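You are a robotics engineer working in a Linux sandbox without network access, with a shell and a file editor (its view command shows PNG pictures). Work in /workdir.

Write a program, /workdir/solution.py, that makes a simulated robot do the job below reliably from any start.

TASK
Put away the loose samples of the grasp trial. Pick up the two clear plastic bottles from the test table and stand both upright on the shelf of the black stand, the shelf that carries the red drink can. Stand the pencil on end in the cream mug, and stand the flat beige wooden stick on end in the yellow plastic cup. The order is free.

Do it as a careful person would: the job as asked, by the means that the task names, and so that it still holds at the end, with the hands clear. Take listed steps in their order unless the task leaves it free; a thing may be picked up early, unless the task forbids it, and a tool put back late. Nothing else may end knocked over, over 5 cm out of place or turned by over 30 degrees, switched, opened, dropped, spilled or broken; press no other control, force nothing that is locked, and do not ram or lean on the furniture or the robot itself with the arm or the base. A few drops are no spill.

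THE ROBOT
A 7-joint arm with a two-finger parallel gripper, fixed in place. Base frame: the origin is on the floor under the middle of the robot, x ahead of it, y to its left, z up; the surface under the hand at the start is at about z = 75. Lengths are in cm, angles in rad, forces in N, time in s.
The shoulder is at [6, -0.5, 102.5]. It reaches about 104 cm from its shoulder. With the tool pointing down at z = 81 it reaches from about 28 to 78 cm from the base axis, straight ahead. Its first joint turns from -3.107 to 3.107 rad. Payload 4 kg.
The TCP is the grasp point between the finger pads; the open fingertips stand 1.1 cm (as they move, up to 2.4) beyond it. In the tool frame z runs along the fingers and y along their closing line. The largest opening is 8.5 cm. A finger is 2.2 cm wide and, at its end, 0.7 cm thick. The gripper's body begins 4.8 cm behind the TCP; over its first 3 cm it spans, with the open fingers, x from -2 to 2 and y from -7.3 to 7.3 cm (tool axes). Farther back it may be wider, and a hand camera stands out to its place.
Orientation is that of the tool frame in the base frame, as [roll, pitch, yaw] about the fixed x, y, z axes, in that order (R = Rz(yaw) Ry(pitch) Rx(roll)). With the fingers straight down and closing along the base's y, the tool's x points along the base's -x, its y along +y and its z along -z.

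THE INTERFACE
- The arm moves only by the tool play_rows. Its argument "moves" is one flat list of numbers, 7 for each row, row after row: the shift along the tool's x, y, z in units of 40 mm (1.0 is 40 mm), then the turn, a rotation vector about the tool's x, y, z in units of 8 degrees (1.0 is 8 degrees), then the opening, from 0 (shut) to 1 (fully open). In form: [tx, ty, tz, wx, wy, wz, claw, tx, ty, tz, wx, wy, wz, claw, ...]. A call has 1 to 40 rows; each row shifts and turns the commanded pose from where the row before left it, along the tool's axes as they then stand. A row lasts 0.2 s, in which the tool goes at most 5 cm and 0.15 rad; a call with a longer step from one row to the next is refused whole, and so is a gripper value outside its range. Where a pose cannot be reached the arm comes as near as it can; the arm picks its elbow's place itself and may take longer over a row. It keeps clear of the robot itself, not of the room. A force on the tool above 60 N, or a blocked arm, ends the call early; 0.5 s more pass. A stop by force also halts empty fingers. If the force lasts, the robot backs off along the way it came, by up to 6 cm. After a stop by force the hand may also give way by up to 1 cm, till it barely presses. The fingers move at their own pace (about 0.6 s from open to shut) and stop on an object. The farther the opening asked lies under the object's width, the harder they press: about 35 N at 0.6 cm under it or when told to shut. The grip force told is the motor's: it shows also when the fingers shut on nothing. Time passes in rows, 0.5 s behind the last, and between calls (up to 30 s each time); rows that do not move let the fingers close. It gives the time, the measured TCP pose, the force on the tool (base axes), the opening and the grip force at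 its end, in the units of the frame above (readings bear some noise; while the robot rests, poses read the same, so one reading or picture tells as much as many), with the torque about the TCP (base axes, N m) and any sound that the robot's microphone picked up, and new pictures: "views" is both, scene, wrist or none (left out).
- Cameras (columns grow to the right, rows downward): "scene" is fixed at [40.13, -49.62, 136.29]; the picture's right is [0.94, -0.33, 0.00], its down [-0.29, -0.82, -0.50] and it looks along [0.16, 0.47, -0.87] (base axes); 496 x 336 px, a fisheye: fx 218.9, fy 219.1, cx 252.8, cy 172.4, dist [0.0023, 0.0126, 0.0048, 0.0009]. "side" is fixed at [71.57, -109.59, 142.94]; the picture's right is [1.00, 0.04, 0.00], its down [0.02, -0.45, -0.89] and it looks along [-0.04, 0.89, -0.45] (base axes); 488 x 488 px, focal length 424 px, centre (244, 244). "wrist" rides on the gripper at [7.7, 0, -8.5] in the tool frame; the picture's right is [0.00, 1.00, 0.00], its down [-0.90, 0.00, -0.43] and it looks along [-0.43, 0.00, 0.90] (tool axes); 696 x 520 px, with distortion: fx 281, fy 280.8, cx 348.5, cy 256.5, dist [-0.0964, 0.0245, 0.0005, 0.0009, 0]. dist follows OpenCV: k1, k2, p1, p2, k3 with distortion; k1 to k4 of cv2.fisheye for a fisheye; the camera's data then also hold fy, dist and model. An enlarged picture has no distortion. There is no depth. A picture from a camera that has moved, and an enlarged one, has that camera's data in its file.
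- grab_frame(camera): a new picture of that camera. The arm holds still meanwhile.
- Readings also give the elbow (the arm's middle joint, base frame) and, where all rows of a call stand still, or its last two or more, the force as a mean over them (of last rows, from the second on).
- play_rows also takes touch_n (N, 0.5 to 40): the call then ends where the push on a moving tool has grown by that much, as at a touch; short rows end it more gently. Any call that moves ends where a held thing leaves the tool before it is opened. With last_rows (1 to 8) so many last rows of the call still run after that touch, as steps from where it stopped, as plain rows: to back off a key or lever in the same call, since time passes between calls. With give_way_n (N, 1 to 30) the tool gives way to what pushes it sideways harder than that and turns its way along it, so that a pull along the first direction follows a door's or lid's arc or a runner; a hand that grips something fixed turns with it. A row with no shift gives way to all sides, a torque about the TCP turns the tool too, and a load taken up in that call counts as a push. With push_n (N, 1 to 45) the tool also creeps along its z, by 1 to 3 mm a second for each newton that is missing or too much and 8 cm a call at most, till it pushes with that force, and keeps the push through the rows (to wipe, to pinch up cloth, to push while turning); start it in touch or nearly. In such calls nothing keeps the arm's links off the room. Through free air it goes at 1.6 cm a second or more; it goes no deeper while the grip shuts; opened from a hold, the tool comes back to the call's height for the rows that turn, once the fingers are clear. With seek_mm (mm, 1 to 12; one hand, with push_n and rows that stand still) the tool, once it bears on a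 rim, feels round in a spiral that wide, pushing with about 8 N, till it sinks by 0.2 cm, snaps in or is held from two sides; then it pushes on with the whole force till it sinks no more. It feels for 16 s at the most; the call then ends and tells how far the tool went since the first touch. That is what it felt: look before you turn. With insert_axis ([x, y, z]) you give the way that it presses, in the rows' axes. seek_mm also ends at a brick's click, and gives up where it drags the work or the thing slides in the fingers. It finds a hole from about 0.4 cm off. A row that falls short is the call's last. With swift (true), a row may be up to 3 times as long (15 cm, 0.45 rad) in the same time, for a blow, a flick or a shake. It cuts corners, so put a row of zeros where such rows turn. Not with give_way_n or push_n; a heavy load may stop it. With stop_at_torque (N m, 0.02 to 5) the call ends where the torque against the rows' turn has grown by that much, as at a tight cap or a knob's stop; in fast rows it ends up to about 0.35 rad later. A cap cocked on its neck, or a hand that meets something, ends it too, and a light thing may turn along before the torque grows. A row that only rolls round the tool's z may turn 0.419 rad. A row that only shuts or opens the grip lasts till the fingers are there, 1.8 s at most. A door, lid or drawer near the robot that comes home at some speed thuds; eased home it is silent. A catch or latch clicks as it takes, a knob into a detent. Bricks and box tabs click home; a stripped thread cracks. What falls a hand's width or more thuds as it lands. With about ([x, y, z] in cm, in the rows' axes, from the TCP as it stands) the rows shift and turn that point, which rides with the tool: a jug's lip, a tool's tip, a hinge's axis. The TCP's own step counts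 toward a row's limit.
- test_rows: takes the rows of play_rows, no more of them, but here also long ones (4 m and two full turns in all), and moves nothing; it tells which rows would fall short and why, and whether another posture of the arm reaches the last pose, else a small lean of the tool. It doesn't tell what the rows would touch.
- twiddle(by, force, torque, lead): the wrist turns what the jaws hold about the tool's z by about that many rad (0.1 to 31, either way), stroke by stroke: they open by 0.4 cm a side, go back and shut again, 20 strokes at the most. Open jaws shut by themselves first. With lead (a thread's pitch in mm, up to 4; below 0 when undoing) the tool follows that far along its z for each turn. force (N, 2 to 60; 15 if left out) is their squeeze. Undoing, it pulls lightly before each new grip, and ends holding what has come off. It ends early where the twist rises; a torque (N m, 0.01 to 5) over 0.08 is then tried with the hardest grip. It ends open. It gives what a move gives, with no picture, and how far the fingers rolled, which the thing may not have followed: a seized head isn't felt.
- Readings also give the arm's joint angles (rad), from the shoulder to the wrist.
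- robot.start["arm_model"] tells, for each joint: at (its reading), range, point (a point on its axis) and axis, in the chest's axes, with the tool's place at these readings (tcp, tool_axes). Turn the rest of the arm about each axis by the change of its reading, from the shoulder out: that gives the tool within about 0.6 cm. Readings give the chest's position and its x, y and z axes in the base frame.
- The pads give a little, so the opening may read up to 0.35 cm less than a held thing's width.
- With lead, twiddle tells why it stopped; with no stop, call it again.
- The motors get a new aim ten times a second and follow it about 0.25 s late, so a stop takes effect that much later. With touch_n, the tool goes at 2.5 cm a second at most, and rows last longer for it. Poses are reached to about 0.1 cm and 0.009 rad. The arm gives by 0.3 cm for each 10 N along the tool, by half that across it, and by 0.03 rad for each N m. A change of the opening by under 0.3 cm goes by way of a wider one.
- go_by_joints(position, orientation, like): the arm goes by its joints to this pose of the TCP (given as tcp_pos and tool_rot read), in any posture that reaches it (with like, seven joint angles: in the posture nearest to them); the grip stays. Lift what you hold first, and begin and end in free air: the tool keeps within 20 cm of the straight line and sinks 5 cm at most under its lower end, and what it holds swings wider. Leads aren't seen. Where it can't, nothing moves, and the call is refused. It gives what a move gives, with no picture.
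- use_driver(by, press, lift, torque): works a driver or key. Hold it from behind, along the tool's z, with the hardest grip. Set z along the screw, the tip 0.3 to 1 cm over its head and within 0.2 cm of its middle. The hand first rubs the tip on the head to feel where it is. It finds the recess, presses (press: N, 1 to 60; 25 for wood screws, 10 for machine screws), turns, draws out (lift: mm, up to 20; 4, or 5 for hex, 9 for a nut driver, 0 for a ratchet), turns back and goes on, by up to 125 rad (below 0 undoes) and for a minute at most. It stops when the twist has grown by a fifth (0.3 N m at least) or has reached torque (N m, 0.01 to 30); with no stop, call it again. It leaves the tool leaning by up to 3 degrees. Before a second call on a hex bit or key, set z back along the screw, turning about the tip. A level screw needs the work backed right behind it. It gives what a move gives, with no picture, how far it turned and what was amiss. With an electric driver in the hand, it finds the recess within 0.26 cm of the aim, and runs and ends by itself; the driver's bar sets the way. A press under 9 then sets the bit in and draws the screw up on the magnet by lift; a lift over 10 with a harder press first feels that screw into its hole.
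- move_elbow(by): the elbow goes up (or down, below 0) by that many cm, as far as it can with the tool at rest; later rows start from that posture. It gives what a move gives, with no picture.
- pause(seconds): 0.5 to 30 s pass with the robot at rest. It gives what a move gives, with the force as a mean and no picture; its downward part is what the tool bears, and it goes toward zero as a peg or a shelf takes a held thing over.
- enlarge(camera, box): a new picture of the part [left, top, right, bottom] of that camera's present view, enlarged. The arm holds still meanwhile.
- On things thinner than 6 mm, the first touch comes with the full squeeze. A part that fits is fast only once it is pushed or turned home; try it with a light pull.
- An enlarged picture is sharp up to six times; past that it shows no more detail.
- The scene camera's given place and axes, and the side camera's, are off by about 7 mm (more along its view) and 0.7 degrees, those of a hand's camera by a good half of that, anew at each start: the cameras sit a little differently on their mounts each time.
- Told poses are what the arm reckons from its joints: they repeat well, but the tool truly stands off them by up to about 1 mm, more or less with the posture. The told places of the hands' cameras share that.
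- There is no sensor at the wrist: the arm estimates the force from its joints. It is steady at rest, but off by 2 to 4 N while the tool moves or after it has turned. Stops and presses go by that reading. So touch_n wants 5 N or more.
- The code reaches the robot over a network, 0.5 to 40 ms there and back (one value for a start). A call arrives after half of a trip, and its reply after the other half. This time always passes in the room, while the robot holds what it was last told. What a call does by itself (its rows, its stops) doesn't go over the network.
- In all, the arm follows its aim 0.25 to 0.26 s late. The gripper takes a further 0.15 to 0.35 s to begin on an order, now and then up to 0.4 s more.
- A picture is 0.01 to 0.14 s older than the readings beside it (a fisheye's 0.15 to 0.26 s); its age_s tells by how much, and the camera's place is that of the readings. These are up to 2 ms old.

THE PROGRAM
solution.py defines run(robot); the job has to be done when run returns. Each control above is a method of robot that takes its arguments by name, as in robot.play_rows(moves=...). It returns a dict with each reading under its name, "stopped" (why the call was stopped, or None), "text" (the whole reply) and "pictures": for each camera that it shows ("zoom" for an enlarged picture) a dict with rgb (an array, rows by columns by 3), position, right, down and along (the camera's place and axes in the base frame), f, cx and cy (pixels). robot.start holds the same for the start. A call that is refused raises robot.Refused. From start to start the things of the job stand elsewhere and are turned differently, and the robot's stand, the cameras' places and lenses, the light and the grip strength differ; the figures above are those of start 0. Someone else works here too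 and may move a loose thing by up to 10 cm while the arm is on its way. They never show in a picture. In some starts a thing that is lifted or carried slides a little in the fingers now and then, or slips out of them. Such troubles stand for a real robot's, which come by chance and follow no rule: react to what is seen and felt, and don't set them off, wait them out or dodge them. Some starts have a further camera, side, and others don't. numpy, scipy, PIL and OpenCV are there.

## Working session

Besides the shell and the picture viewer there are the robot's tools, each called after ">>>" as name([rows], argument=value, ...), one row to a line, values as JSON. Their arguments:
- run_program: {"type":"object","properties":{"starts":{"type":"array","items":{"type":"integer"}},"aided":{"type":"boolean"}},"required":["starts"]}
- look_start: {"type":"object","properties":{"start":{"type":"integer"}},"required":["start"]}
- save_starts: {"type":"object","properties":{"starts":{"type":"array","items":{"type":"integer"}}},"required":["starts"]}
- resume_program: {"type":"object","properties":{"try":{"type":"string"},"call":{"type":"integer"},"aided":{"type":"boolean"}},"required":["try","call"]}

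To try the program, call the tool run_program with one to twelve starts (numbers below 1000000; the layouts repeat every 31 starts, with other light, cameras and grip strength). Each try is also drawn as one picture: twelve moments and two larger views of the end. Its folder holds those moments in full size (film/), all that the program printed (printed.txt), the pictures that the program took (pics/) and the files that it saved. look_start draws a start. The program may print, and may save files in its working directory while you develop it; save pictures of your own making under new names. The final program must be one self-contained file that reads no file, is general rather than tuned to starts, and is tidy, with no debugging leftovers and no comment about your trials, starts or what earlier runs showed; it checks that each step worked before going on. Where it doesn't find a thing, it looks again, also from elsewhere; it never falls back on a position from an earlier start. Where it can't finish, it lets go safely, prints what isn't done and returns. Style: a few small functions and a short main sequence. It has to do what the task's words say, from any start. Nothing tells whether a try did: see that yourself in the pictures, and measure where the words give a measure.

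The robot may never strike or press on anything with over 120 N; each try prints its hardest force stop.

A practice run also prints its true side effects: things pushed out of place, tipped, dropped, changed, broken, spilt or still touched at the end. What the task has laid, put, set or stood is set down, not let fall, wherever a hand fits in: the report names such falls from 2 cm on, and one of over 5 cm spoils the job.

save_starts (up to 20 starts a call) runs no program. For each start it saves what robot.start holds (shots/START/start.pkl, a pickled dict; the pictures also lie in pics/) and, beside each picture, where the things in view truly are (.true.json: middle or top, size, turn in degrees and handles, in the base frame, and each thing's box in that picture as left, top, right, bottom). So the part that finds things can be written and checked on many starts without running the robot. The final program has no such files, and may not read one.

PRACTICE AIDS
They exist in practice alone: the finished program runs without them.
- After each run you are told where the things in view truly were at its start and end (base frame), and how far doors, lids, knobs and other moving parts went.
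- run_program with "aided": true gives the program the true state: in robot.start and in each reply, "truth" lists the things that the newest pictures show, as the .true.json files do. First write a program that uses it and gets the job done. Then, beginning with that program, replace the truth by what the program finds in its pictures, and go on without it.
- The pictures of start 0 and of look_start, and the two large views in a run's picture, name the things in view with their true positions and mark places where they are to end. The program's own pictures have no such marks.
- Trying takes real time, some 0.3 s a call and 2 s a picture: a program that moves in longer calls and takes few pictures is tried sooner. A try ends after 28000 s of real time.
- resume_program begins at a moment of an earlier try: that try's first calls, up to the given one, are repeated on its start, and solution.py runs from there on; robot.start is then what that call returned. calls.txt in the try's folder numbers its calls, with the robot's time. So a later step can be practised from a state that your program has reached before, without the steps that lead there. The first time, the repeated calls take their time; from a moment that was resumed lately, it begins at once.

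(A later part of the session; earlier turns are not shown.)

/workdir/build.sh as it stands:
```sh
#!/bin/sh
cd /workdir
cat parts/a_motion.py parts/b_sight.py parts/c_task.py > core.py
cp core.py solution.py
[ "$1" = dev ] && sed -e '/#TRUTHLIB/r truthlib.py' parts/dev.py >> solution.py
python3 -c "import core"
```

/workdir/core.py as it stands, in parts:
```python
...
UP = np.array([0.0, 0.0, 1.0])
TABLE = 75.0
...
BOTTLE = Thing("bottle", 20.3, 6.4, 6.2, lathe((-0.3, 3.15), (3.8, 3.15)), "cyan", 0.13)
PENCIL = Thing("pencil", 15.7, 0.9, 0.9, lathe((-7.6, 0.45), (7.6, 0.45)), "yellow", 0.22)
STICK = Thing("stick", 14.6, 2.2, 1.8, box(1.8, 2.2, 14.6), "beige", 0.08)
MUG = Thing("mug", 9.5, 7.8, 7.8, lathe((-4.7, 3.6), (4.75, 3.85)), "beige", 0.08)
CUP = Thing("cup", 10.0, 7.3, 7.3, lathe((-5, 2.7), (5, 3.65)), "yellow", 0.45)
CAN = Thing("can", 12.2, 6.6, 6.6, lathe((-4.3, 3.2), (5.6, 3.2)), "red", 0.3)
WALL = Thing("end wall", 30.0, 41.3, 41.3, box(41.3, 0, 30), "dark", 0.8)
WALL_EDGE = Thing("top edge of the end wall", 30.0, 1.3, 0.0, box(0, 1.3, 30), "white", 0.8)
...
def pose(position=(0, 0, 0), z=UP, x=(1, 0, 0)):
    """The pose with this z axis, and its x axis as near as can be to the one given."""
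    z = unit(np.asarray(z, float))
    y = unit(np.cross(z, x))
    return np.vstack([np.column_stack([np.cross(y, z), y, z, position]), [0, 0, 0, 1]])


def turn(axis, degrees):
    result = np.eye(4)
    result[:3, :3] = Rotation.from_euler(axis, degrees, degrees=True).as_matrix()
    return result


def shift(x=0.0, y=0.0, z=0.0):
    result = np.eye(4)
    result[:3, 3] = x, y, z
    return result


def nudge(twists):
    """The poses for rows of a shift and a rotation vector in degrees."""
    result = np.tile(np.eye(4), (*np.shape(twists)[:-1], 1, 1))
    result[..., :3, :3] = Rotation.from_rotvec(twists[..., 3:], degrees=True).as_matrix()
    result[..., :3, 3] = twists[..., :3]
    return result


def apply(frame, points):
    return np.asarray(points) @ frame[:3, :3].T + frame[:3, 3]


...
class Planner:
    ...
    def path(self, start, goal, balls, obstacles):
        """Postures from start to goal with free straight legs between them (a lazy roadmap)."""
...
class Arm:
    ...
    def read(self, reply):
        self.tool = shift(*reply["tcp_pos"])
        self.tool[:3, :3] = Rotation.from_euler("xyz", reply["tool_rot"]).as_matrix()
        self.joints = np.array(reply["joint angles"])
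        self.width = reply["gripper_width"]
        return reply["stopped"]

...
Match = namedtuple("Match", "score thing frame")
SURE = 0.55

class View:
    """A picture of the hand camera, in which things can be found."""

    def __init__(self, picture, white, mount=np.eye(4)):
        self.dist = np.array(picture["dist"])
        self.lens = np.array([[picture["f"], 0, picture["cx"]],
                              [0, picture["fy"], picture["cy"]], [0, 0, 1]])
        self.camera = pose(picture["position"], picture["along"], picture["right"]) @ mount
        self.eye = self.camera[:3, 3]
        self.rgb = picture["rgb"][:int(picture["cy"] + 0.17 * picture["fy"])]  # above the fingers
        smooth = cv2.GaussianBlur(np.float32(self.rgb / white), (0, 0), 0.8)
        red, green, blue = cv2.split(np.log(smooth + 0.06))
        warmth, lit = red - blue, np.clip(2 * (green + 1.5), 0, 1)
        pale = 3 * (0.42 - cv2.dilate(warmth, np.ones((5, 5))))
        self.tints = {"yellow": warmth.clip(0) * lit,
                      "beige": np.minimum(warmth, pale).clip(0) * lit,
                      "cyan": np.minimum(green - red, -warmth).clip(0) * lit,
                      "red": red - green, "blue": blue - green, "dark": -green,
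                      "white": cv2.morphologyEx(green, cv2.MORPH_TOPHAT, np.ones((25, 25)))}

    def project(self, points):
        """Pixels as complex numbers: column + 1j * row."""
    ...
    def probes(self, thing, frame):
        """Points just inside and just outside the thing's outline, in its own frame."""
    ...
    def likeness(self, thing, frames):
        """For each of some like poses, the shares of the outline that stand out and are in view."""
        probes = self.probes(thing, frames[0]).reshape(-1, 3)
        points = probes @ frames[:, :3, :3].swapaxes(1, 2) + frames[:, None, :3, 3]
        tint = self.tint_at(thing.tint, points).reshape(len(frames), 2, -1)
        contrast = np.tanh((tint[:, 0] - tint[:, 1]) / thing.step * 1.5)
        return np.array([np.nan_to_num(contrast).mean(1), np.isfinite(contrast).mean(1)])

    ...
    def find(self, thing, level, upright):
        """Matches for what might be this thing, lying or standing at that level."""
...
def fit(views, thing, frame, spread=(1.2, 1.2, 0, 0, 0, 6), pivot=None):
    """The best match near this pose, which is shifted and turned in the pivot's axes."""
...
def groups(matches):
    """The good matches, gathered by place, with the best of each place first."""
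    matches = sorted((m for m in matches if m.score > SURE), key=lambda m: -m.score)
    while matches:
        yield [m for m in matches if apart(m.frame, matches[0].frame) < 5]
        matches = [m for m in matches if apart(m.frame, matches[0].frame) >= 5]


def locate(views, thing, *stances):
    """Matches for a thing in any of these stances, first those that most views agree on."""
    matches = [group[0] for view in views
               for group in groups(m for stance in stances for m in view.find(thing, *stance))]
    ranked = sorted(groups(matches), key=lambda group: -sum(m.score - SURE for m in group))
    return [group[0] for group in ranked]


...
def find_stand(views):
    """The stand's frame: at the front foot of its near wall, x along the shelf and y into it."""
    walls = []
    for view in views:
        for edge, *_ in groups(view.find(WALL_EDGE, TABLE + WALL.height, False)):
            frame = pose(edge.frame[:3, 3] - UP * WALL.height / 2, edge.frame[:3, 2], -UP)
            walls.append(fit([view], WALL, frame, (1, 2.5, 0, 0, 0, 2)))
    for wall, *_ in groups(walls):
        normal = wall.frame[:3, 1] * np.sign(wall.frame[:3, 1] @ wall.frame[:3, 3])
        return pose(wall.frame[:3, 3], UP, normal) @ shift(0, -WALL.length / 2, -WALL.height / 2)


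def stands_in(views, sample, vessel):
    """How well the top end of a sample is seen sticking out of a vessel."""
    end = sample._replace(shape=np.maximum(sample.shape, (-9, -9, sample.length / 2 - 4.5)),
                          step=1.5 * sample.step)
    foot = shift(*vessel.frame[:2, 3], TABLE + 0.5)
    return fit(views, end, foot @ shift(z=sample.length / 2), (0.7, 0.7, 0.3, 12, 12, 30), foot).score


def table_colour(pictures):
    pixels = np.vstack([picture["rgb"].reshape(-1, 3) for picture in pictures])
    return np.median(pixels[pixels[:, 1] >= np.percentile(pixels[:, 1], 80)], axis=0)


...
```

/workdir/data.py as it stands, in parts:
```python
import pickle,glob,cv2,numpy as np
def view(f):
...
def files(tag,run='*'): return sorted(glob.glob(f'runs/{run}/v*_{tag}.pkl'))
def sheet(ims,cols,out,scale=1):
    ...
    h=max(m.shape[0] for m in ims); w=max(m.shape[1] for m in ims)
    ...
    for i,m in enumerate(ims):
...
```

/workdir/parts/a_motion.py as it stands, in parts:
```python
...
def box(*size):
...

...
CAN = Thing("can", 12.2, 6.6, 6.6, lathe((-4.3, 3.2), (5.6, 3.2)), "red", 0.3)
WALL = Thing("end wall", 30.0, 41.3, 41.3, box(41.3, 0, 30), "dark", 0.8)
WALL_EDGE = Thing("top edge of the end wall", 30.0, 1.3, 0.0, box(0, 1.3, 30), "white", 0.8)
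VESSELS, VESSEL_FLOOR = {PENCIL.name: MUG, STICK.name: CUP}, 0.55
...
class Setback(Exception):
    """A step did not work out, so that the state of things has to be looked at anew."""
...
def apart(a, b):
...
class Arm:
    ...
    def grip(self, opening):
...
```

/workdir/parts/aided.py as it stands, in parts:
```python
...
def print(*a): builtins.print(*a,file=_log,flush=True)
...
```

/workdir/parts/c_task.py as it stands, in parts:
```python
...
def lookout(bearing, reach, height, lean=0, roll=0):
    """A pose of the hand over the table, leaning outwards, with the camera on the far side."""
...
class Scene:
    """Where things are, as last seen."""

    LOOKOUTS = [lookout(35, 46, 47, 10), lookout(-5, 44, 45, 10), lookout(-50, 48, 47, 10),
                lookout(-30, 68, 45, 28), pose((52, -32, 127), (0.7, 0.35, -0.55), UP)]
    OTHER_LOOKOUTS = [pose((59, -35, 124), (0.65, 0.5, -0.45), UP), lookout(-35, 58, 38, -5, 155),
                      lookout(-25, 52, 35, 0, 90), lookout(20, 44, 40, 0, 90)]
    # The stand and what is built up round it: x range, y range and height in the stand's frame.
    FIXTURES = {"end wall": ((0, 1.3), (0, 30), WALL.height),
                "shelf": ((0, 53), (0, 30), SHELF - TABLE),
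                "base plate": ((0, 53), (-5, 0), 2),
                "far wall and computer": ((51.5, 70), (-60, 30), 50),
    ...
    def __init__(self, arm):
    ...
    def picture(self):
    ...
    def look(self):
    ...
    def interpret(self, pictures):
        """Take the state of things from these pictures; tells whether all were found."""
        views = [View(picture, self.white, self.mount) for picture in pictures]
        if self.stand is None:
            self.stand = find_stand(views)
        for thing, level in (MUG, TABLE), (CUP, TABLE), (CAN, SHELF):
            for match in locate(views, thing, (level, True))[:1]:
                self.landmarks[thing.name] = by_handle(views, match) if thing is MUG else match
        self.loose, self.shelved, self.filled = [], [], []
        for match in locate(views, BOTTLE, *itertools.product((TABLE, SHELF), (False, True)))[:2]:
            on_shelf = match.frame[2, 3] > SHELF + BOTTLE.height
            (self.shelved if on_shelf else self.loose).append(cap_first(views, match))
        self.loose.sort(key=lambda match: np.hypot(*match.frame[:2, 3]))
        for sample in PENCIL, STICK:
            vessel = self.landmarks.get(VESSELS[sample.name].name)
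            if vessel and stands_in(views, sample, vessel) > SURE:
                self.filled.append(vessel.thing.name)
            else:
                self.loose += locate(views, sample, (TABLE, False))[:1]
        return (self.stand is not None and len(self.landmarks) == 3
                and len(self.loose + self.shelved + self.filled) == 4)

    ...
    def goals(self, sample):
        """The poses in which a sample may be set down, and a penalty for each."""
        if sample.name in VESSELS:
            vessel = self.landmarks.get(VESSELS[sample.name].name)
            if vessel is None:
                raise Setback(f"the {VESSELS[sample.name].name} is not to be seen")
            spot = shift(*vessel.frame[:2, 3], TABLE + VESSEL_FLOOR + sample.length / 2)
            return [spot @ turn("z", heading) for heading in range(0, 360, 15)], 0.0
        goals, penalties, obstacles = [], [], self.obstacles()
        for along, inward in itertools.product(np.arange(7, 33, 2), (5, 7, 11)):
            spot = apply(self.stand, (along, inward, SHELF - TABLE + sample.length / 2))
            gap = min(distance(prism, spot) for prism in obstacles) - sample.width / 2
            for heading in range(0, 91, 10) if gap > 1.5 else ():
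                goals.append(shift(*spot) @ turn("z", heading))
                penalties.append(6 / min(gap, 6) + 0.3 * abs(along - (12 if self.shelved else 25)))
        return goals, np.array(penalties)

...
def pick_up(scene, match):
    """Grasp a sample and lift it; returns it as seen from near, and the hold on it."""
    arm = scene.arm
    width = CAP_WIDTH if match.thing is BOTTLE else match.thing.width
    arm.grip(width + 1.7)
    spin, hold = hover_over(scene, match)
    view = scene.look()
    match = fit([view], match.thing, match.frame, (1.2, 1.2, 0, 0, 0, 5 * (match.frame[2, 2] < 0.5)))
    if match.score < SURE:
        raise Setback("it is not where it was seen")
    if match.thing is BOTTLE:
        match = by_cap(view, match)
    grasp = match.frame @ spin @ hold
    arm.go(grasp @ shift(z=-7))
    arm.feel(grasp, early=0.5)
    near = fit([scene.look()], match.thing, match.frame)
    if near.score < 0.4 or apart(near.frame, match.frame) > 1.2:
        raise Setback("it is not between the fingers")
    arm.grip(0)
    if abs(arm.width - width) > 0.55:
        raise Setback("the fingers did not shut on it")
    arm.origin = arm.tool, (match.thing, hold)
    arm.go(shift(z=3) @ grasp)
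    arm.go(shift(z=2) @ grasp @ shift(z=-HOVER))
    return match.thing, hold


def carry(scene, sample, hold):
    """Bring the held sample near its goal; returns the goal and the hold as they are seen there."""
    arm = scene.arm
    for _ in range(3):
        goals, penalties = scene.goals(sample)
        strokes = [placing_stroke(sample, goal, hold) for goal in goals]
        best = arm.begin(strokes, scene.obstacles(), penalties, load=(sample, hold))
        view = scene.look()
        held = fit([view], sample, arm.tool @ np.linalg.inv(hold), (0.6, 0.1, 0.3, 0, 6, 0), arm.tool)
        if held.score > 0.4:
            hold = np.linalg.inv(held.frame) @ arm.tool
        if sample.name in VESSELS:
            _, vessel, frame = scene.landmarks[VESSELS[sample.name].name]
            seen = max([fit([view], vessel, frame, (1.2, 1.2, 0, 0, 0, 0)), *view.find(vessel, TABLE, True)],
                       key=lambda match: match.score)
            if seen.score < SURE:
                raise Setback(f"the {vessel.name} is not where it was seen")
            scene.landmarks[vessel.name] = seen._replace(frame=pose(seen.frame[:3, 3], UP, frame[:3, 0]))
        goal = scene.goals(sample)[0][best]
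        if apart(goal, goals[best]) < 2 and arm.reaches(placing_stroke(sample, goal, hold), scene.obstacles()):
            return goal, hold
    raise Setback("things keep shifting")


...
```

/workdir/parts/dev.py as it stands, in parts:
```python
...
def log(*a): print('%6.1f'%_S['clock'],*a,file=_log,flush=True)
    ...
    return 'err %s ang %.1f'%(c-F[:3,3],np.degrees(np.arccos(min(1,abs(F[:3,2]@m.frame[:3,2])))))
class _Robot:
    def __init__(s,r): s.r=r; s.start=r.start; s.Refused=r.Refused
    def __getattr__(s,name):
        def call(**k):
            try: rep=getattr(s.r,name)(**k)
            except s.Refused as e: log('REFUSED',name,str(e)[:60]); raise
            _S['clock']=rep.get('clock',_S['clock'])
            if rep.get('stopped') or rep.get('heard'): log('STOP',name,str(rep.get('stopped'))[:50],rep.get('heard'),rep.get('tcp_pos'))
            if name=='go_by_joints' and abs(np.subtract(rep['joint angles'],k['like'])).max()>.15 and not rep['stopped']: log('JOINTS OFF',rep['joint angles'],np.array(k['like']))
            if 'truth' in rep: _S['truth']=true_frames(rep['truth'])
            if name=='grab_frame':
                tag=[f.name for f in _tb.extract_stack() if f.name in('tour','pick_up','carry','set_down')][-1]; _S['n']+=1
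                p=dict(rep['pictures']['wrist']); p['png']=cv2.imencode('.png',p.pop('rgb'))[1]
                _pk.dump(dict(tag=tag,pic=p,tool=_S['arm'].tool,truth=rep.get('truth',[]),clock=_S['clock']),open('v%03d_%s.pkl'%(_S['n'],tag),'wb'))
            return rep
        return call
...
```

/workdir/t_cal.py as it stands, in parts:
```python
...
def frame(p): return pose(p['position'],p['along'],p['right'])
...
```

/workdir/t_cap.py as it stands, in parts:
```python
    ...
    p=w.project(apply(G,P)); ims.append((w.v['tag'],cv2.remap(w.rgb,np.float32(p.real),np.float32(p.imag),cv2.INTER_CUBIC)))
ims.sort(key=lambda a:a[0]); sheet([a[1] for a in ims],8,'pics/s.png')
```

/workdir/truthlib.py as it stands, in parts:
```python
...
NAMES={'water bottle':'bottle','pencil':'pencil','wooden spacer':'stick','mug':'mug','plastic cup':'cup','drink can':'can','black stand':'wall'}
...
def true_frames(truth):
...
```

```bash
cd /workdir; cut -c1-330 runs/010_start0/log.txt; cut -c1-330 runs/010_start2/log.txt | sed 's/  */ /g'
```

```text
  47.3 fit stands_in v9 pencil 0.13 d [-1.29 -1.34 -1.38] 25.9 
  47.3 fit stands_in v9 stick 0.14 d [-0.12  4.67 -0.49] 21.7 
  47.3 SURVEY v9 9 False 18s stand None | mug 0.91 [62.5 30.7 79.8] cup 0.93 [57.6  9.2 80. ] can 0.87 [ 87.9  13.2 106.7] | loose bottle 0.95 [ 70.  -35.3  78.1] bottle 0.89 [ 82.7 -20.4  78.1] pencil 0.89 [25.9 10.7 75.4] stick 0.93 [ 29.6 -44.7  75.9] | shelved []
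  47.3 cpu 20
 4.7 JOINTS OFF [0.065, 0.058, -0.099, 1.405, 0.037, 1.85, -1.365] [ 0.22 0.06 0.07 1.41 0.03 1.85 -1.35]
 47.1 fit stands_in v9 pencil 0.22 d [ 3.48 -3.62 -1.78] 29.7 
 47.1 fit stands_in v9 stick 0.21 d [ 2.17 -3.32 -1.03] 27.7 
 47.1 SURVEY v9 9 True 18s stand (array([ 69.92, -19.98]), np.float64(0.003)) | mug 0.85 [38. -3.7 79.8] cup 0.93 [ 66.4 -12.4 80. ] can 0.88 [ 87.9 -6.6 106.7] | loose bottle 0.93 [ 69.7 -55.1 78.1] bottle 0.97 [ 82.9 -40.5 78.1] pencil 0.84 [ 32.7 -14.9 75.4] stick 0.92 [ 39.1 -55.9 75.9] | shelved []
 76.2 fit pick_up v10 bottle 0.89 d [ 0. 0.05 -0.02] 0.4 err [ 0.32 -0.3 0. ] ang 1.0
 82.3 fit pick_up v11 bottle 0.79 d [-0. -0.09 0.08] 3.0 err [-0.5 0.33 0. ] ang 1.9
 84.3 shut 3.0 [ 60.58 -49.5 79.05] [ 0.27 -0.17 -0.95]
 98.1 fit carry v12 bottle 0.81 d [-0.19 -0.14 0.01] 1.8 err [-0.3 -0.03 0.48] ang 0.7
 103.6 STOP play_rows stopped in row 15: the force on the tool changed b None [95.83, -14.88, 120.99]
 129.3 fit stands_in v17 pencil 0.14 d [ 1.11 1.98 -0.68] 19.5 
 129.3 fit stands_in v17 stick 0.18 d [ 1.67 -3.84 -1.4 ] 28.3 
 129.3 SURVEY v17 5 True 9s stand (array([ 69.92, -19.98]), np.float64(0.003)) | mug 0.79 [38.4 -3.6 79.8] cup 0.93 [ 66.3 -12.3 80. ] can 0.87 [ 87.8 -6.7 106.7] | loose bottle 0.93 [ 82.6 -40.3 78.1] pencil 0.84 [ 32.7 -14.9 75.4] stick 0.90 [ 39.2 -55.8 75.9] | shelved bottle 0.87 [ 96.1 -15.2 110.8] []
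 145.6 fit pick_up v18 bottle 0.97 d [0. 0.09 0.23] 0.3 err [-0.47 -0.84 0. ] ang 0.7
 151.8 fit pick_up v19 bottle 0.93 d [0. 0.17 0.03] 0.7 err [-0.11 -0.37 0. ] ang 0.0
 153.5 shut 3.04 [ 79.04 -48.73 78.98] [ 0.56 -0.15 -0.81]
 172.3 fit carry v20 bottle 0.97 d [-0.39 0.13 -0.15] 5.2 err [-0.33 -0.4 0.28] ang 5.3
 177.7 STOP play_rows stopped in row 13: the force on the tool changed b None [80.02, -16.03, 120.71]
 193.1 JOINTS OFF [0.068, 0.038, 0.185, 1.342, -0.012, 1.588, 0.03] [-0.1 0.04 0. 1.34 -0. 1.59 0.02]
 205.1 fit stands_in v25 pencil 0.13 d [ 1.96 1.48 -0.64] 13.5 
 205.1 fit stands_in v25 stick 0.22 d [ 2.32 -3.07 -1.02] 28.4 
 205.1 SURVEY v25 5 True 10s stand (array([ 69.92, -19.98]), np.float64(0.003)) | mug 0.79 [38.3 -3.6 79.8] cup 0.94 [ 66.3 -12.4 80. ] can 0.87 [ 87.8 -6.7 106.7] | loose pencil 0.84 [ 32.7 -14.9 75.4] stick 0.90 [ 39.2 -55.8 75.9] | shelved bottle 0.86 [ 96.1 -15.4 110.8] bottle 0.77 [ 82.5 -13.2 110.8] []
 230.0 fit pick_up v26 pencil 0.91 d [ 0. -0.07 0.26] 0.0 err [ 0.23 0.07 -0.05] ang 0.3
 235.7 fit pick_up v27 pencil 0.95 d [ 0. 0.02 -0.8 ] 0.4 err [-0.57 0.02 -0.05] ang 0.7
 236.9 shut 0.9 [ 38.31 -14.48 77.77] [-0.57 -0.05 -0.82]
 239.8 SETBACK it slipped out of the fingers
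 266.1 fit stands_in v32 pencil 0.13 d [ 1.12 2.49 -0.85] 14.9 
 266.1 fit stands_in v32 stick 0.22 d [ 2.24 -3.12 -1.02] 28.2 
 266.1 SURVEY v32 5 True 8s stand (array([ 69.92, -19.98]), np.float64(0.003)) | mug 0.78 [38.4 -3.7 79.8] cup 0.94 [ 66.3 -12.3 80. ] can 0.87 [ 87.8 -6.7 106.7] | loose pencil 0.85 [ 40.5 -15. 75.4] stick 0.91 [ 39.2 -55.8 75.9] | shelved bottle 0.87 [ 96. -15.3 110.8] bottle 0.78 [ 82.4 -13.2 110.8] []
 289.5 fit pick_up v33 pencil 0.91 d [ 0. -0.11 0.13] 0.0 err [ 0.22 0.02 -0.05] ang 0.0
 295.6 fit pick_up v34 pencil 0.97 d [-0. -0. -0.54] 0.4 err [-0.32 -0.01 -0.05] ang 0.3
 297.1 shut 0.82 [ 45.12 -14.86 77.75] [-0.25 -0.01 -0.97]
 306.6 fit carry v35 pencil 0.96 d [ 1.33 0.05 -1.1 ] 10.9 err [-0.05 0.52 -1.13] ang 42.0
 306.6 fit carry v35 mug 0.87 d [-0.38 -0.17 0. ] 0.0 err [-0.19 -0.04 0.05] ang 0.0
 317.1 fit set_down v36 mug 0.81 d [ 0.05 -0.14 0. ] 0.0 err [-0.15 -0.18 0.05] ang 0.0
 344.6 fit stands_in v41 pencil 0.48 d [ 0.58 1.82 -0.27] 15.5 
 344.6 fit stands_in v41 stick 0.22 d [ 2.29 -3.1 -1.05] 28.3 
 344.6 SURVEY v41 5 True 10s stand (array([ 69.92, -19.98]), np.float64(0.003)) | mug 0.71 [38.4 -3.8 79.8] cup 0.93 [ 66.4 -12.3 80. ] can 0.87 [ 87.8 -6.7 106.7] | loose pencil 0.59 [37.1 -3.4 75.4] stick 0.91 [ 39.2 -55.9 75.9] | shelved bottle 0.87 [ 96.1 -15.3 110.8] bottle 0.77 [ 82.5 -13.2 110.8] []
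 355.9 SETBACK no clear posture of the arm reaches there
 380.9 fit stands_in v46 pencil 0.49 d [ 0.53 1.16 -0.84] 19.8 
 380.9 fit stands_in v46 stick 0.21 d [ 2.01 -3.34 -1.35] 29.2 
 380.9 SURVEY v46 5 True 9s stand (array([ 69.92, -19.98]), np.float64(0.003)) | mug 0.70 [38.4 -3.7 79.8] cup 0.93 [ 66.3 -12.2 80. ] can 0.87 [ 87.8 -6.7 106.7] | loose pencil 0.63 [119.2 20.7 75.4] stick 0.91 [ 39. -55.9 75.9] | shelved bottle 0.87 [ 96.1 -15.2 110.8] bottle 0.77 [ 82.5 -13.2 110.8] []
 391.4 SETBACK no clear posture of the arm reaches there
 419.8 fit stands_in v51 pencil 0.51 d [ 0.54 1.96 -0.43] 14.0 
 419.8 fit stands_in v51 stick 0.22 d [ 2.29 -3.34 -1.15] 27.8 
 419.8 SURVEY v51 5 True 8s stand (array([ 69.92, -19.98]), np.float64(0.003)) | mug 0.71 [38.4 -3.7 79.8] cup 0.94 [ 66.3 -12.4 80. ] can 0.87 [ 87.8 -6.7 106.7] | loose pencil 0.60 [36.9 -0.1 75.4] stick 0.91 [ 39.2 -55.9 75.9] | shelved bottle 0.86 [ 96.1 -15.4 110.8] bottle 0.77 [ 82.5 -13.2 110.8] []
 442.6 fit pick_up v52 pencil 0.11 d [ 0. 1.73 -1.56] 13.7 err [-3.54 0.81 -6.75] ang 58.2
 442.6 SETBACK it is not where it was seen
 469.8 fit stands_in v57 pencil 0.52 d [ 0.55 1.95 -0.4 ] 14.1 
 469.8 fit stands_in v57 stick 0.23 d [ 2.18 -3.41 -1.18] 31.3 
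 469.8 SURVEY v57 5 True 9s stand (array([ 69.92, -19.98]), np.float64(0.003)) | mug 0.71 [38.4 -3.7 79.8] cup 0.94 [ 66.3 -12.3 80. ] can 0.87 [ 87.8 -6.7 106.7] | loose pencil 0.59 [37. -3.3 75.4] stick 0.91 [ 39.1 -55.8 75.9] | shelved bottle 0.86 [ 96.1 -15.3 110.8] bottle 0.77 [ 82.4 -13.2 110.8] []
 491.0 fit pick_up v58 stick 0.94 d [-0. -0.06 0.26] 0.0 err [-0.06 0.13 0. ] ang 0.1
 497.0 fit pick_up v59 stick 0.16 d [-0. 4.3 -1.59] 1.7 err [-1.79 -5.41 0. ] ang 0.5
 497.0 SETBACK it is not between the fingers
 523.6 fit stands_in v64 pencil 0.51 d [ 0.51 2.05 -0.48] 14.9 
 523.6 fit stands_in v64 stick 0.19 d [ 1.67 -3.58 -1.46] 29.0 
 523.6 SURVEY v64 5 True 8s stand (array([ 69.92, -19.98]), np.float64(0.003)) | mug 0.71 [38.4 -3.8 79.8] cup 0.94 [ 66.3 -12.3 80. ] can 0.87 [ 87.8 -6.7 106.7] | loose pencil 0.59 [36.9 -0.1 75.4] stick 0.90 [ 36.5 -49.1 75.9] | shelved bottle 0.87 [ 96. -15.2 110.8] bottle 0.78 [ 82.4 -13.1 110.8] []
 538.3 fit pick_up v65 stick 0.94 d [ 0. -0.1 -0.08] 0.0 err [-0.16 -0.14 0. ] ang 0.3
 544.2 fit pick_up v66 stick 0.96 d [0. 0.01 0.19] 0.5 err [-0.06 0.01 0. ] ang 0.8
 545.5 shut 2.18 [ 33.09 -53.87 77.83] [ 0.26 0.34 -0.9 ]
 561.3 fit carry v67 stick 1.00 d [ 0.6 -0.01 -1.4 ] 6.7 err [ 0.05 0.07 -1.29] ang 6.5
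 561.3 fit carry v67 cup 0.91 d [-0.23 0.06 0. ] 0.0 err [-0.17 -0.19 0. ] ang 0.0
 572.4 fit set_down v68 cup 0.81 d [ 0.16 -0.01 0. ] 0.0 err [-0.07 -0.06 0. ] ang 0.0
 590.2 JOINTS OFF [-0.18, -0.014, 0.124, 1.349, 0.148, 1.562, 0.077] [-0.36 -0.01 -0.06 1.35 0.15 1.56 0.08]
 599.6 fit stands_in v73 pencil 0.45 d [ 0.52 2.16 -0.47] 14.1 
 599.6 fit stands_in v73 stick 0.60 d [1.11 0.12 0.18] 8.9 
 599.6 SURVEY v73 5 True 7s stand (array([ 69.92, -19.98]), np.float64(0.003)) | mug 0.72 [38.4 -3.7 79.8] cup 0.85 [ 66.2 -12.2 80. ] can 0.87 [ 87.8 -6.7 106.7] | loose pencil 0.66 [119.2 20.7 75.4] | shelved bottle 0.87 [ 96. -15.3 110.8] bottle 0.77 [ 82.5 -13.2 110.8] ['cup']
 599.6 cpu 109
```

```bash
cd /workdir && cat > t_see.py <<'E'
from core import *
from data import *
from truthlib import true_frames
import sys,time,os
np.set_printoptions(precision=2,suppress=True,linewidth=200)
TH=dict(bottle=BOTTLE,pencil=PENCIL,stick=STICK,mug=MUG,cup=CUP,can=CAN,wall=WALL_EDGE)
def cal(run):
    if os.path.exists(run+'/cal.pkl'): return pickle.load(open(run+'/cal.pkl','rb'))
    return table_colour([view(f)['pic'] for f in sorted(glob.glob(run+'/v*.pkl'))[:4]]),nudge(np.load(run+'/cal.npy'))
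def load(f,**k):
    v=view(f); w=View(v['pic'],*cal(os.path.dirname(f)),**k); w.v=v; w.name=f[5:-4]; w.truth=true_frames(v['truth']); return w
def views(tags,runs='*',**k):
    for f in sorted(glob.glob('runs/'+runs+'/v*.pkl')):
        if f.split('/')[-1][5:-4] in tags: yield load(f,**k)
def vs(run,a,b=None,**k): return [load(glob.glob('runs/%s/v%03d_*'%(run,i))[0],**k) for i in range(a,(b or a)+1)]
def draw(w,thing,F,im=None,col=(255,0,255)):
    im=w.v['pic']['rgb'].copy() if im is None else im
    for p in w.project(apply(F,w.probes(thing,F).mean((0,1)))):
        if 0<=p.real<695 and 0<=p.imag<519: cv2.circle(im,(int(p.real+.5),int(p.imag+.5)),1,col,-1)
    return im
def crop(w,thing,F,im,n=200):
    p=w.project(apply(F,thing.shape)); c=p.mean(); r=int(abs(p-c).max()*1.25)+5
    return cv2.resize(cv2.getRectSubPix(im,(2*r,2*r),(float(round(c.real))+.5,float(round(c.imag))+.5)),(n,n),interpolation=cv2.INTER_AREA)
E
cat > t1.py <<'E'
from t_see import *
ims=[]
for w in vs('010_start0',1,9):
    T=pose((70,15,95.65),(0,1,0),-UP); im=draw(w,WALL,T)
    print(w.name,'true',w.likeness(WALL,T[None]).T,'edge',w.likeness(WALL_EDGE,(shift(.65,0,20.65)@T)[None]).T,[(round(g[0].score,2),g[0].frame[:2,3]) for g in groups(w.find(WALL_EDGE,116.3,False))][:3])
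    ims.append(im[:330])
sheet(ims,3,'pics/s.png',.7)
E
python3 t1.py
```

```text
010_start0/v001_tour true [[0.33 0.43]] edge [[0. 0.]] []
010_start0/v002_tour true [[0.29 0.44]] edge [[0. 0.]] []
010_start0/v003_tour true [[0.08 0.31]] edge [[0. 0.]] []
010_start0/v004_tour true [[0. 0.]] edge [[0. 0.]] []
010_start0/v005_tour true [[0.38 1.  ]] edge [[0.82 1.  ]] [(np.float64(0.82), array([70.56, 14.95])), (np.float64(0.79), array([ 89.29, -15.99])), (np.float64(0.74), array([101.13, -10.83]))]
010_start0/v006_tour true [[0.17 1.  ]] edge [[0.78 1.  ]] [(np.float64(0.78), array([70.66, 14.89])), (np.float64(0.67), array([ 90.17, -19.31])), (np.float64(0.63), array([108.63, -41.5 ]))]
010_start0/v007_tour true [[0.16 0.31]] edge [[0. 0.]] []
010_start0/v008_tour true [[0. 0.]] edge [[0. 0.]] []
010_start0/v009_tour true [[0.31 0.36]] edge [[0. 0.]] []
```

View /workdir/pics/s.png

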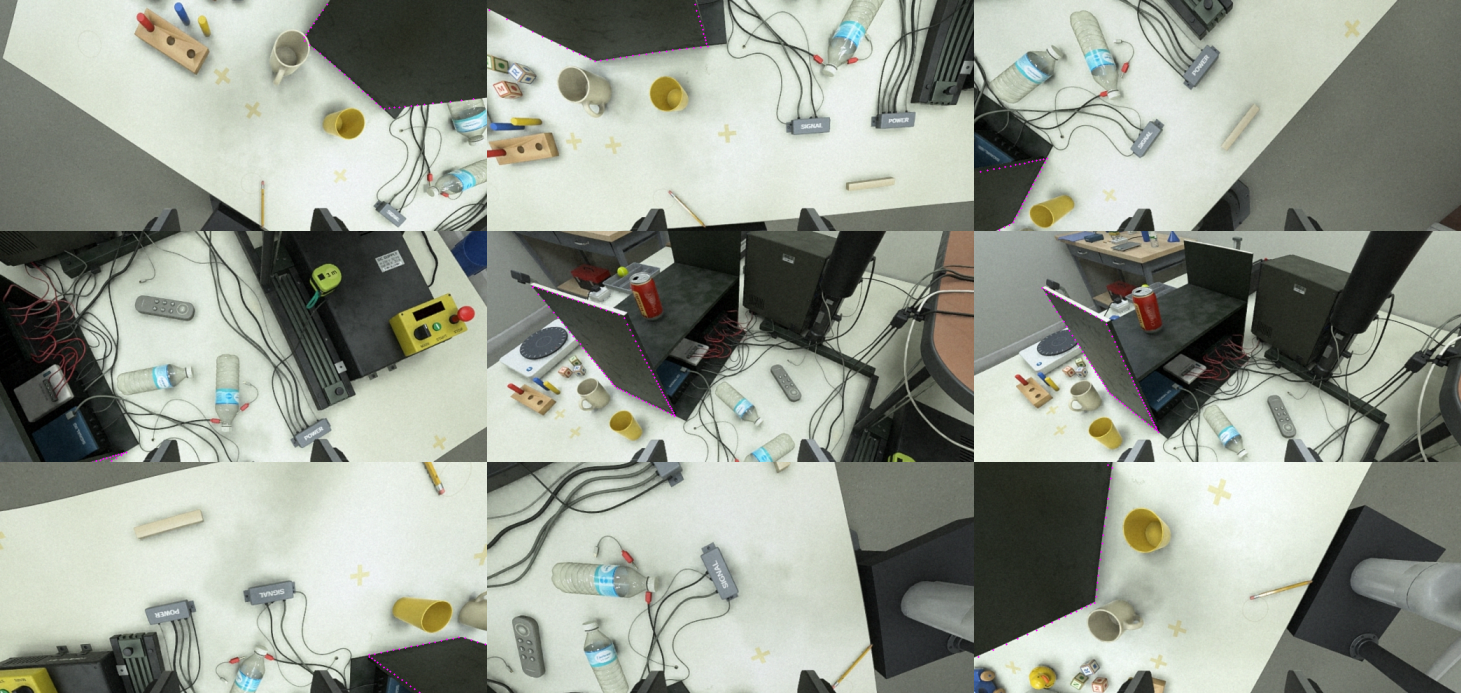

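```bash
cd /workdir && python3 - <<'E'
s=open('parts/b_sight.py').read()
a=s.index('    walls = []'); b=s.index('def stands_in')
s=s[:a]+'''    walls = [fit(views, WALL, shift(z=-WALL.height / 2) @ edge.frame, (1, 2.5, 0, 0, 0, 2))
             for edge in locate(views, WALL_EDGE, (TABLE + WALL.height, False))[:4]]
    for wall in sorted(walls, key=lambda match: -match.score):
        if wall.score > LIKELY:
            centre, normal = wall.frame[:3, 3], wall.frame[:3, 1]
            return (pose(centre, UP, normal * np.sign(normal @ centre))
                    @ shift(0, -WALL.length / 2, -WALL.height / 2))
    return None


'''+s[b:]
s=s.replace("SURE = 0.55","SURE, LIKELY = 0.55, 0.38")
s=s.replace('''"dark": -green,
''','''"dark": -green,
                      "black": -green.clip(-1.1),
''')
s=s.replace("def __init__(self, picture, white, mount=np.eye(4)):","def __init__(self, picture, white, mount=np.eye(4), low=0.17):").replace("0.17 * picture","low * picture")
open('parts/b_sight.py','w').write(s)
s=open('parts/c_task.py').read()
s=s.replace("lookout(35, 46, 47, 10), lookout(-5, 44, 45, 10), lookout(-50, 48, 47, 10)","lookout(35, 46, 47, 4), lookout(-5, 44, 47, 4), lookout(-50, 48, 47, 4)").replace("score < 0.4","score < LIKELY").replace("score > 0.4","score > LIKELY")
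open('parts/c_task.py','w').write(s)
E
./build.sh dev; cat > t1.py <<'E'
from t_see import *
import core
for run in ('010_start0','010_start2'):
    V=vs(run,1,9)
    print([(round(m.score,2),m.frame[:2,3]) for m in [fit(V,WALL,shift(z=-20.65)@e.frame,(1,2.5,0,0,0,2)) for e in locate(V,WALL_EDGE,(116.3,False))[:4]]])
def inhand(w,th,F):
    T=np.linalg.inv(w.v['tool'])@F
    if T[0,2]>0: T=T@turn('x',180)
    return T
for n in ('pencil','stick'):
  th=TH[n]
  for f in files('held_'+n):
    i=int(f.split('/v')[1][:3]); run=f.split('/')[1]
    try: a,b=vs(run,i-1,i,low=.7)
    except: continue
    F=[F for m,F in a.truth if m==n][0]; H=inhand(a,th,F)
    c=apply(np.linalg.inv(b.v['tool']),[F for m,F in b.truth if m==n][0][:3,3])
    out=[]
    for w in (a,b):
      for k in (1,5):
        m=fit([w],th._replace(step=th.step*k),w.v['tool']@H,(.6,.1,.15,0,6,0),w.v['tool']); d=np.linalg.inv(w.v['tool']@H)@m.frame
        out.append('%.2f[%5.2f %5.2f %5.1f]'%(m.score,d[0,3],d[2,3],np.degrees(d[0,2])))
    print(run,n,'true d',apply(np.linalg.inv(H),c)[::2],'shut',*out[:2],'held',*out[2:])
E
python3 t1.py
```

```text
[(np.float64(0.5), array([70.16, 14.34])), (np.float64(0.09), array([ 89.99, -16.3 ])), (np.float64(0.1), array([100.61, -12.18])), (np.float64(0.1), array([109.23, -38.29]))]
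[(np.float64(0.49), array([69.89, -5.11])), (np.float64(0.08), array([ 96.69, -47.57]))]
008_start1 pencil true d [ 0.04 -0.03] shut 0.86[ 0.41 -0.01 -10.2] 0.56[ 0.33 -0.37 -13.3] held 0.78[ 0.36 -0.20 -14.9] 0.59[ 0.58 -0.21 -13.0]
008_start10 pencil true d [0.18 0.19] shut 0.89[ 1.05 -0.09 -21.1] 0.67[ 1.11 -0.12 -20.1] held 0.74[ 1.14  0.18 -18.6] 0.57[ 1.28  0.23 -18.4]
008_start16 pencil true d [ 0. -0.] shut 0.84[ 0.49 -0.32 -13.8] 0.58[ 0.62 -0.25 -11.9] held 0.72[ 0.64 -0.16 -11.8] 0.48[ 0.20 -0.40 -14.6]
008_start3 pencil true d [-0.   -0.02] shut 0.85[ 0.67  0.36  -6.1] 0.59[ 0.63 -0.21 -13.7] held 0.74[ 0.71 -0.34 -14.3] 0.50[ 0.53 -0.38 -14.9]
008_start4 pencil true d [ 0.04 -0.01] shut 0.89[ 1.12  0.26 -14.9] 0.62[ 1.05  0.33 -13.8] held 0.80[ 1.22  0.62 -12.3] 0.58[ 1.22  0.57 -13.4]
008_start5 pencil true d [ 0.03 -0.01] shut 0.69[ 0.24 -0.32 -14.6] 0.43[ 0.24 -1.40 -14.1] held 0.76[ 0.43 -0.26 -12.3] 0.56[ 0.35 -0.37 -13.8]
008_start1 stick true d [-0.07 -0.01] shut 0.96[-0.16  0.02   0.6] 0.41[-0.11  0.02   0.3] held 0.97[ 0.31  0.13  -0.9] 0.58[ 0.19 -0.11  -3.8]
008_start10 stick true d [ 0.14 -0.29] shut 0.94[ 0.15 -0.32  -3.6] 0.40[ 0.32 -0.05   1.4] held 0.90[ 0.55 -0.56  -3.7] 0.54[ 0.55 -0.76  -5.3]
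008_start16 stick true d [-0.02 -0.05] shut 0.94[-0.08 -0.31  -3.9] 0.42[ 0.01 -0.14  -0.5] held 0.98[ 0.08 -0.05  -1.5] 0.59[ 0.10 -0.31  -4.8]
008_start2 stick true d [ 0.1  -0.12] shut 0.95[-0.03 -0.42  -3.8] 0.39[-0.02 -0.25  -1.7] held 0.99[ 0.29 -0.12  -4.1] 0.63[ 0.30 -0.10  -3.6]
008_start3 stick true d [-0.02 -0.03] shut 0.97[ 0.00  0.08   2.5] 0.46[-0.03  0.18   3.8] held 0.96[ 0.25 -0.05  -1.3] 0.55[ 0.20 -0.20  -3.2]
008_start4 stick true d [-0.1   0.05] shut 0.94[-0.14  0.28   1.3] 0.42[-0.13  0.17   0.1] held 0.99[ 0.30  0.10  -1.4] 0.62[ 0.22  0.04  -2.6]
008_start5 stick true d [ 0.04 -0.03] shut 0.96[-0.01  0.02  -0.5] 0.42[-0.03 -0.03  -1.5] held 0.96[ 0.35  0.06  -1.3] 0.61[ 0.27 -0.20  -2.9]
008_start6 stick true d [ 0.06 -0.12] shut 0.95[-0.09 -0.21  -3.9] 0.40[ 0.01  0.06  -0.5] held 0.97[ 0.38 -0.02  -0.4] 0.60[ 0.34 -0.24  -3.0]
```

```bash
cd /workdir && python3 - <<'E'
s=open('parts/c_task.py').read()
old=s[s.index("    near = fit([scene.look()]"):s.index("    arm.origin = arm.tool")]
new='''    arm.grip(0)
    if abs(arm.width - width) > 0.55:
        raise Setback("the fingers did not shut on it")
    near = fit([scene.look()], match.thing, match.frame)
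    if near.score < LIKELY or apart(near.frame, match.frame) > 1.5:
        raise Setback("it has moved")
'''
s=s.replace(old,new)
old=s[s.index("        held = fit("):s.index("        if sample.name in VESSELS:\n            _, vessel")]
s=s.replace(old,"")
s=s.replace("stands_in(views, sample, vessel) > SURE","stands_in(views, sample, vessel) > LIKELY")
open('parts/c_task.py','w').write(s)
s=open('parts/a_motion.py').read()
s=s.replace('box(41.3, 0, 30), "dark", 0.8','box(41.3, 0, 30), "black", 0.6')
open('parts/a_motion.py','w').write(s)
s=open('parts/dev.py').read()
s=s.replace("            if 'truth' in rep: _S['truth']=true_frames(rep['truth'])\n","            if 'truth' in rep: _S['truth']=true_frames(rep['truth']); _track(rep)\n")
s=s.replace("class _Robot:",'''def _track(rep):
    T=shift(*rep['tcp_pos']); T[:3,:3]=Rotation.from_euler('xyz',rep['tool_rot']).as_matrix()
    held=_S['arm'].opening==0 and rep['gripper_width']>.4; new={}
    if not held: _S['ref']=None
    for t in rep['truth']:
        n=NAMES.get(t['name'])
        if not n: continue
        c=np.array(t['centre']); new.setdefault(n,[]).append(c); h=apply(np.linalg.inv(T),c)
        if held and n in('bottle','pencil','stick') and np.linalg.norm(h)<11.5 and abs(h[1])<2:
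            if _S.get('ref') is None: _S['ref']=_S['ref0']=h; log('INHAND',n,h,t['tilt'])
            elif np.linalg.norm(h-_S['ref'])>.3: _S['ref']=h; log('SLID',n,h-_S['ref0'],'tilt',t['tilt'],'tool z',T[:3,2],'tcp',T[:3,3])
        elif n in _S.get('old',{}) and min(np.linalg.norm(c-o) for o in _S['old'][n])>.4: log('MOVED',n,c,t['yaw'],t['tilt'],t['foot_top_z'],'tcp',T[:3,3])
    for n in new: _S.setdefault('old',{})[n]=new[n]+_S.get('old',{}).get(n,[])[:400]
class _Robot:''')
s=s.replace("('tour','pick_up','carry','set_down')","('tour','pick_up','carry','set_down','placed')")
s+='''_set_down=set_down
def placed(scene): scene.picture()
def set_down(scene,*a): _set_down(scene,*a); placed(scene)
'''
s=s.replace(">.15 and not",">.3 and not")
open('parts/dev.py','w').write(s)
E
./build.sh dev; head -5 t1.py > t2.py; python3 t2.py
```

```text
[(np.float64(0.58), array([70.14, 14.63])), (np.float64(0.09), array([ 89.32, -16.55])), (np.float64(0.08), array([ 99.36, -11.88])), (np.float64(0.09), array([108.93, -37.22]))]
[(np.float64(0.51), array([69.89, -5.13])), (np.float64(0.07), array([ 94.17, -49.89]))]
```

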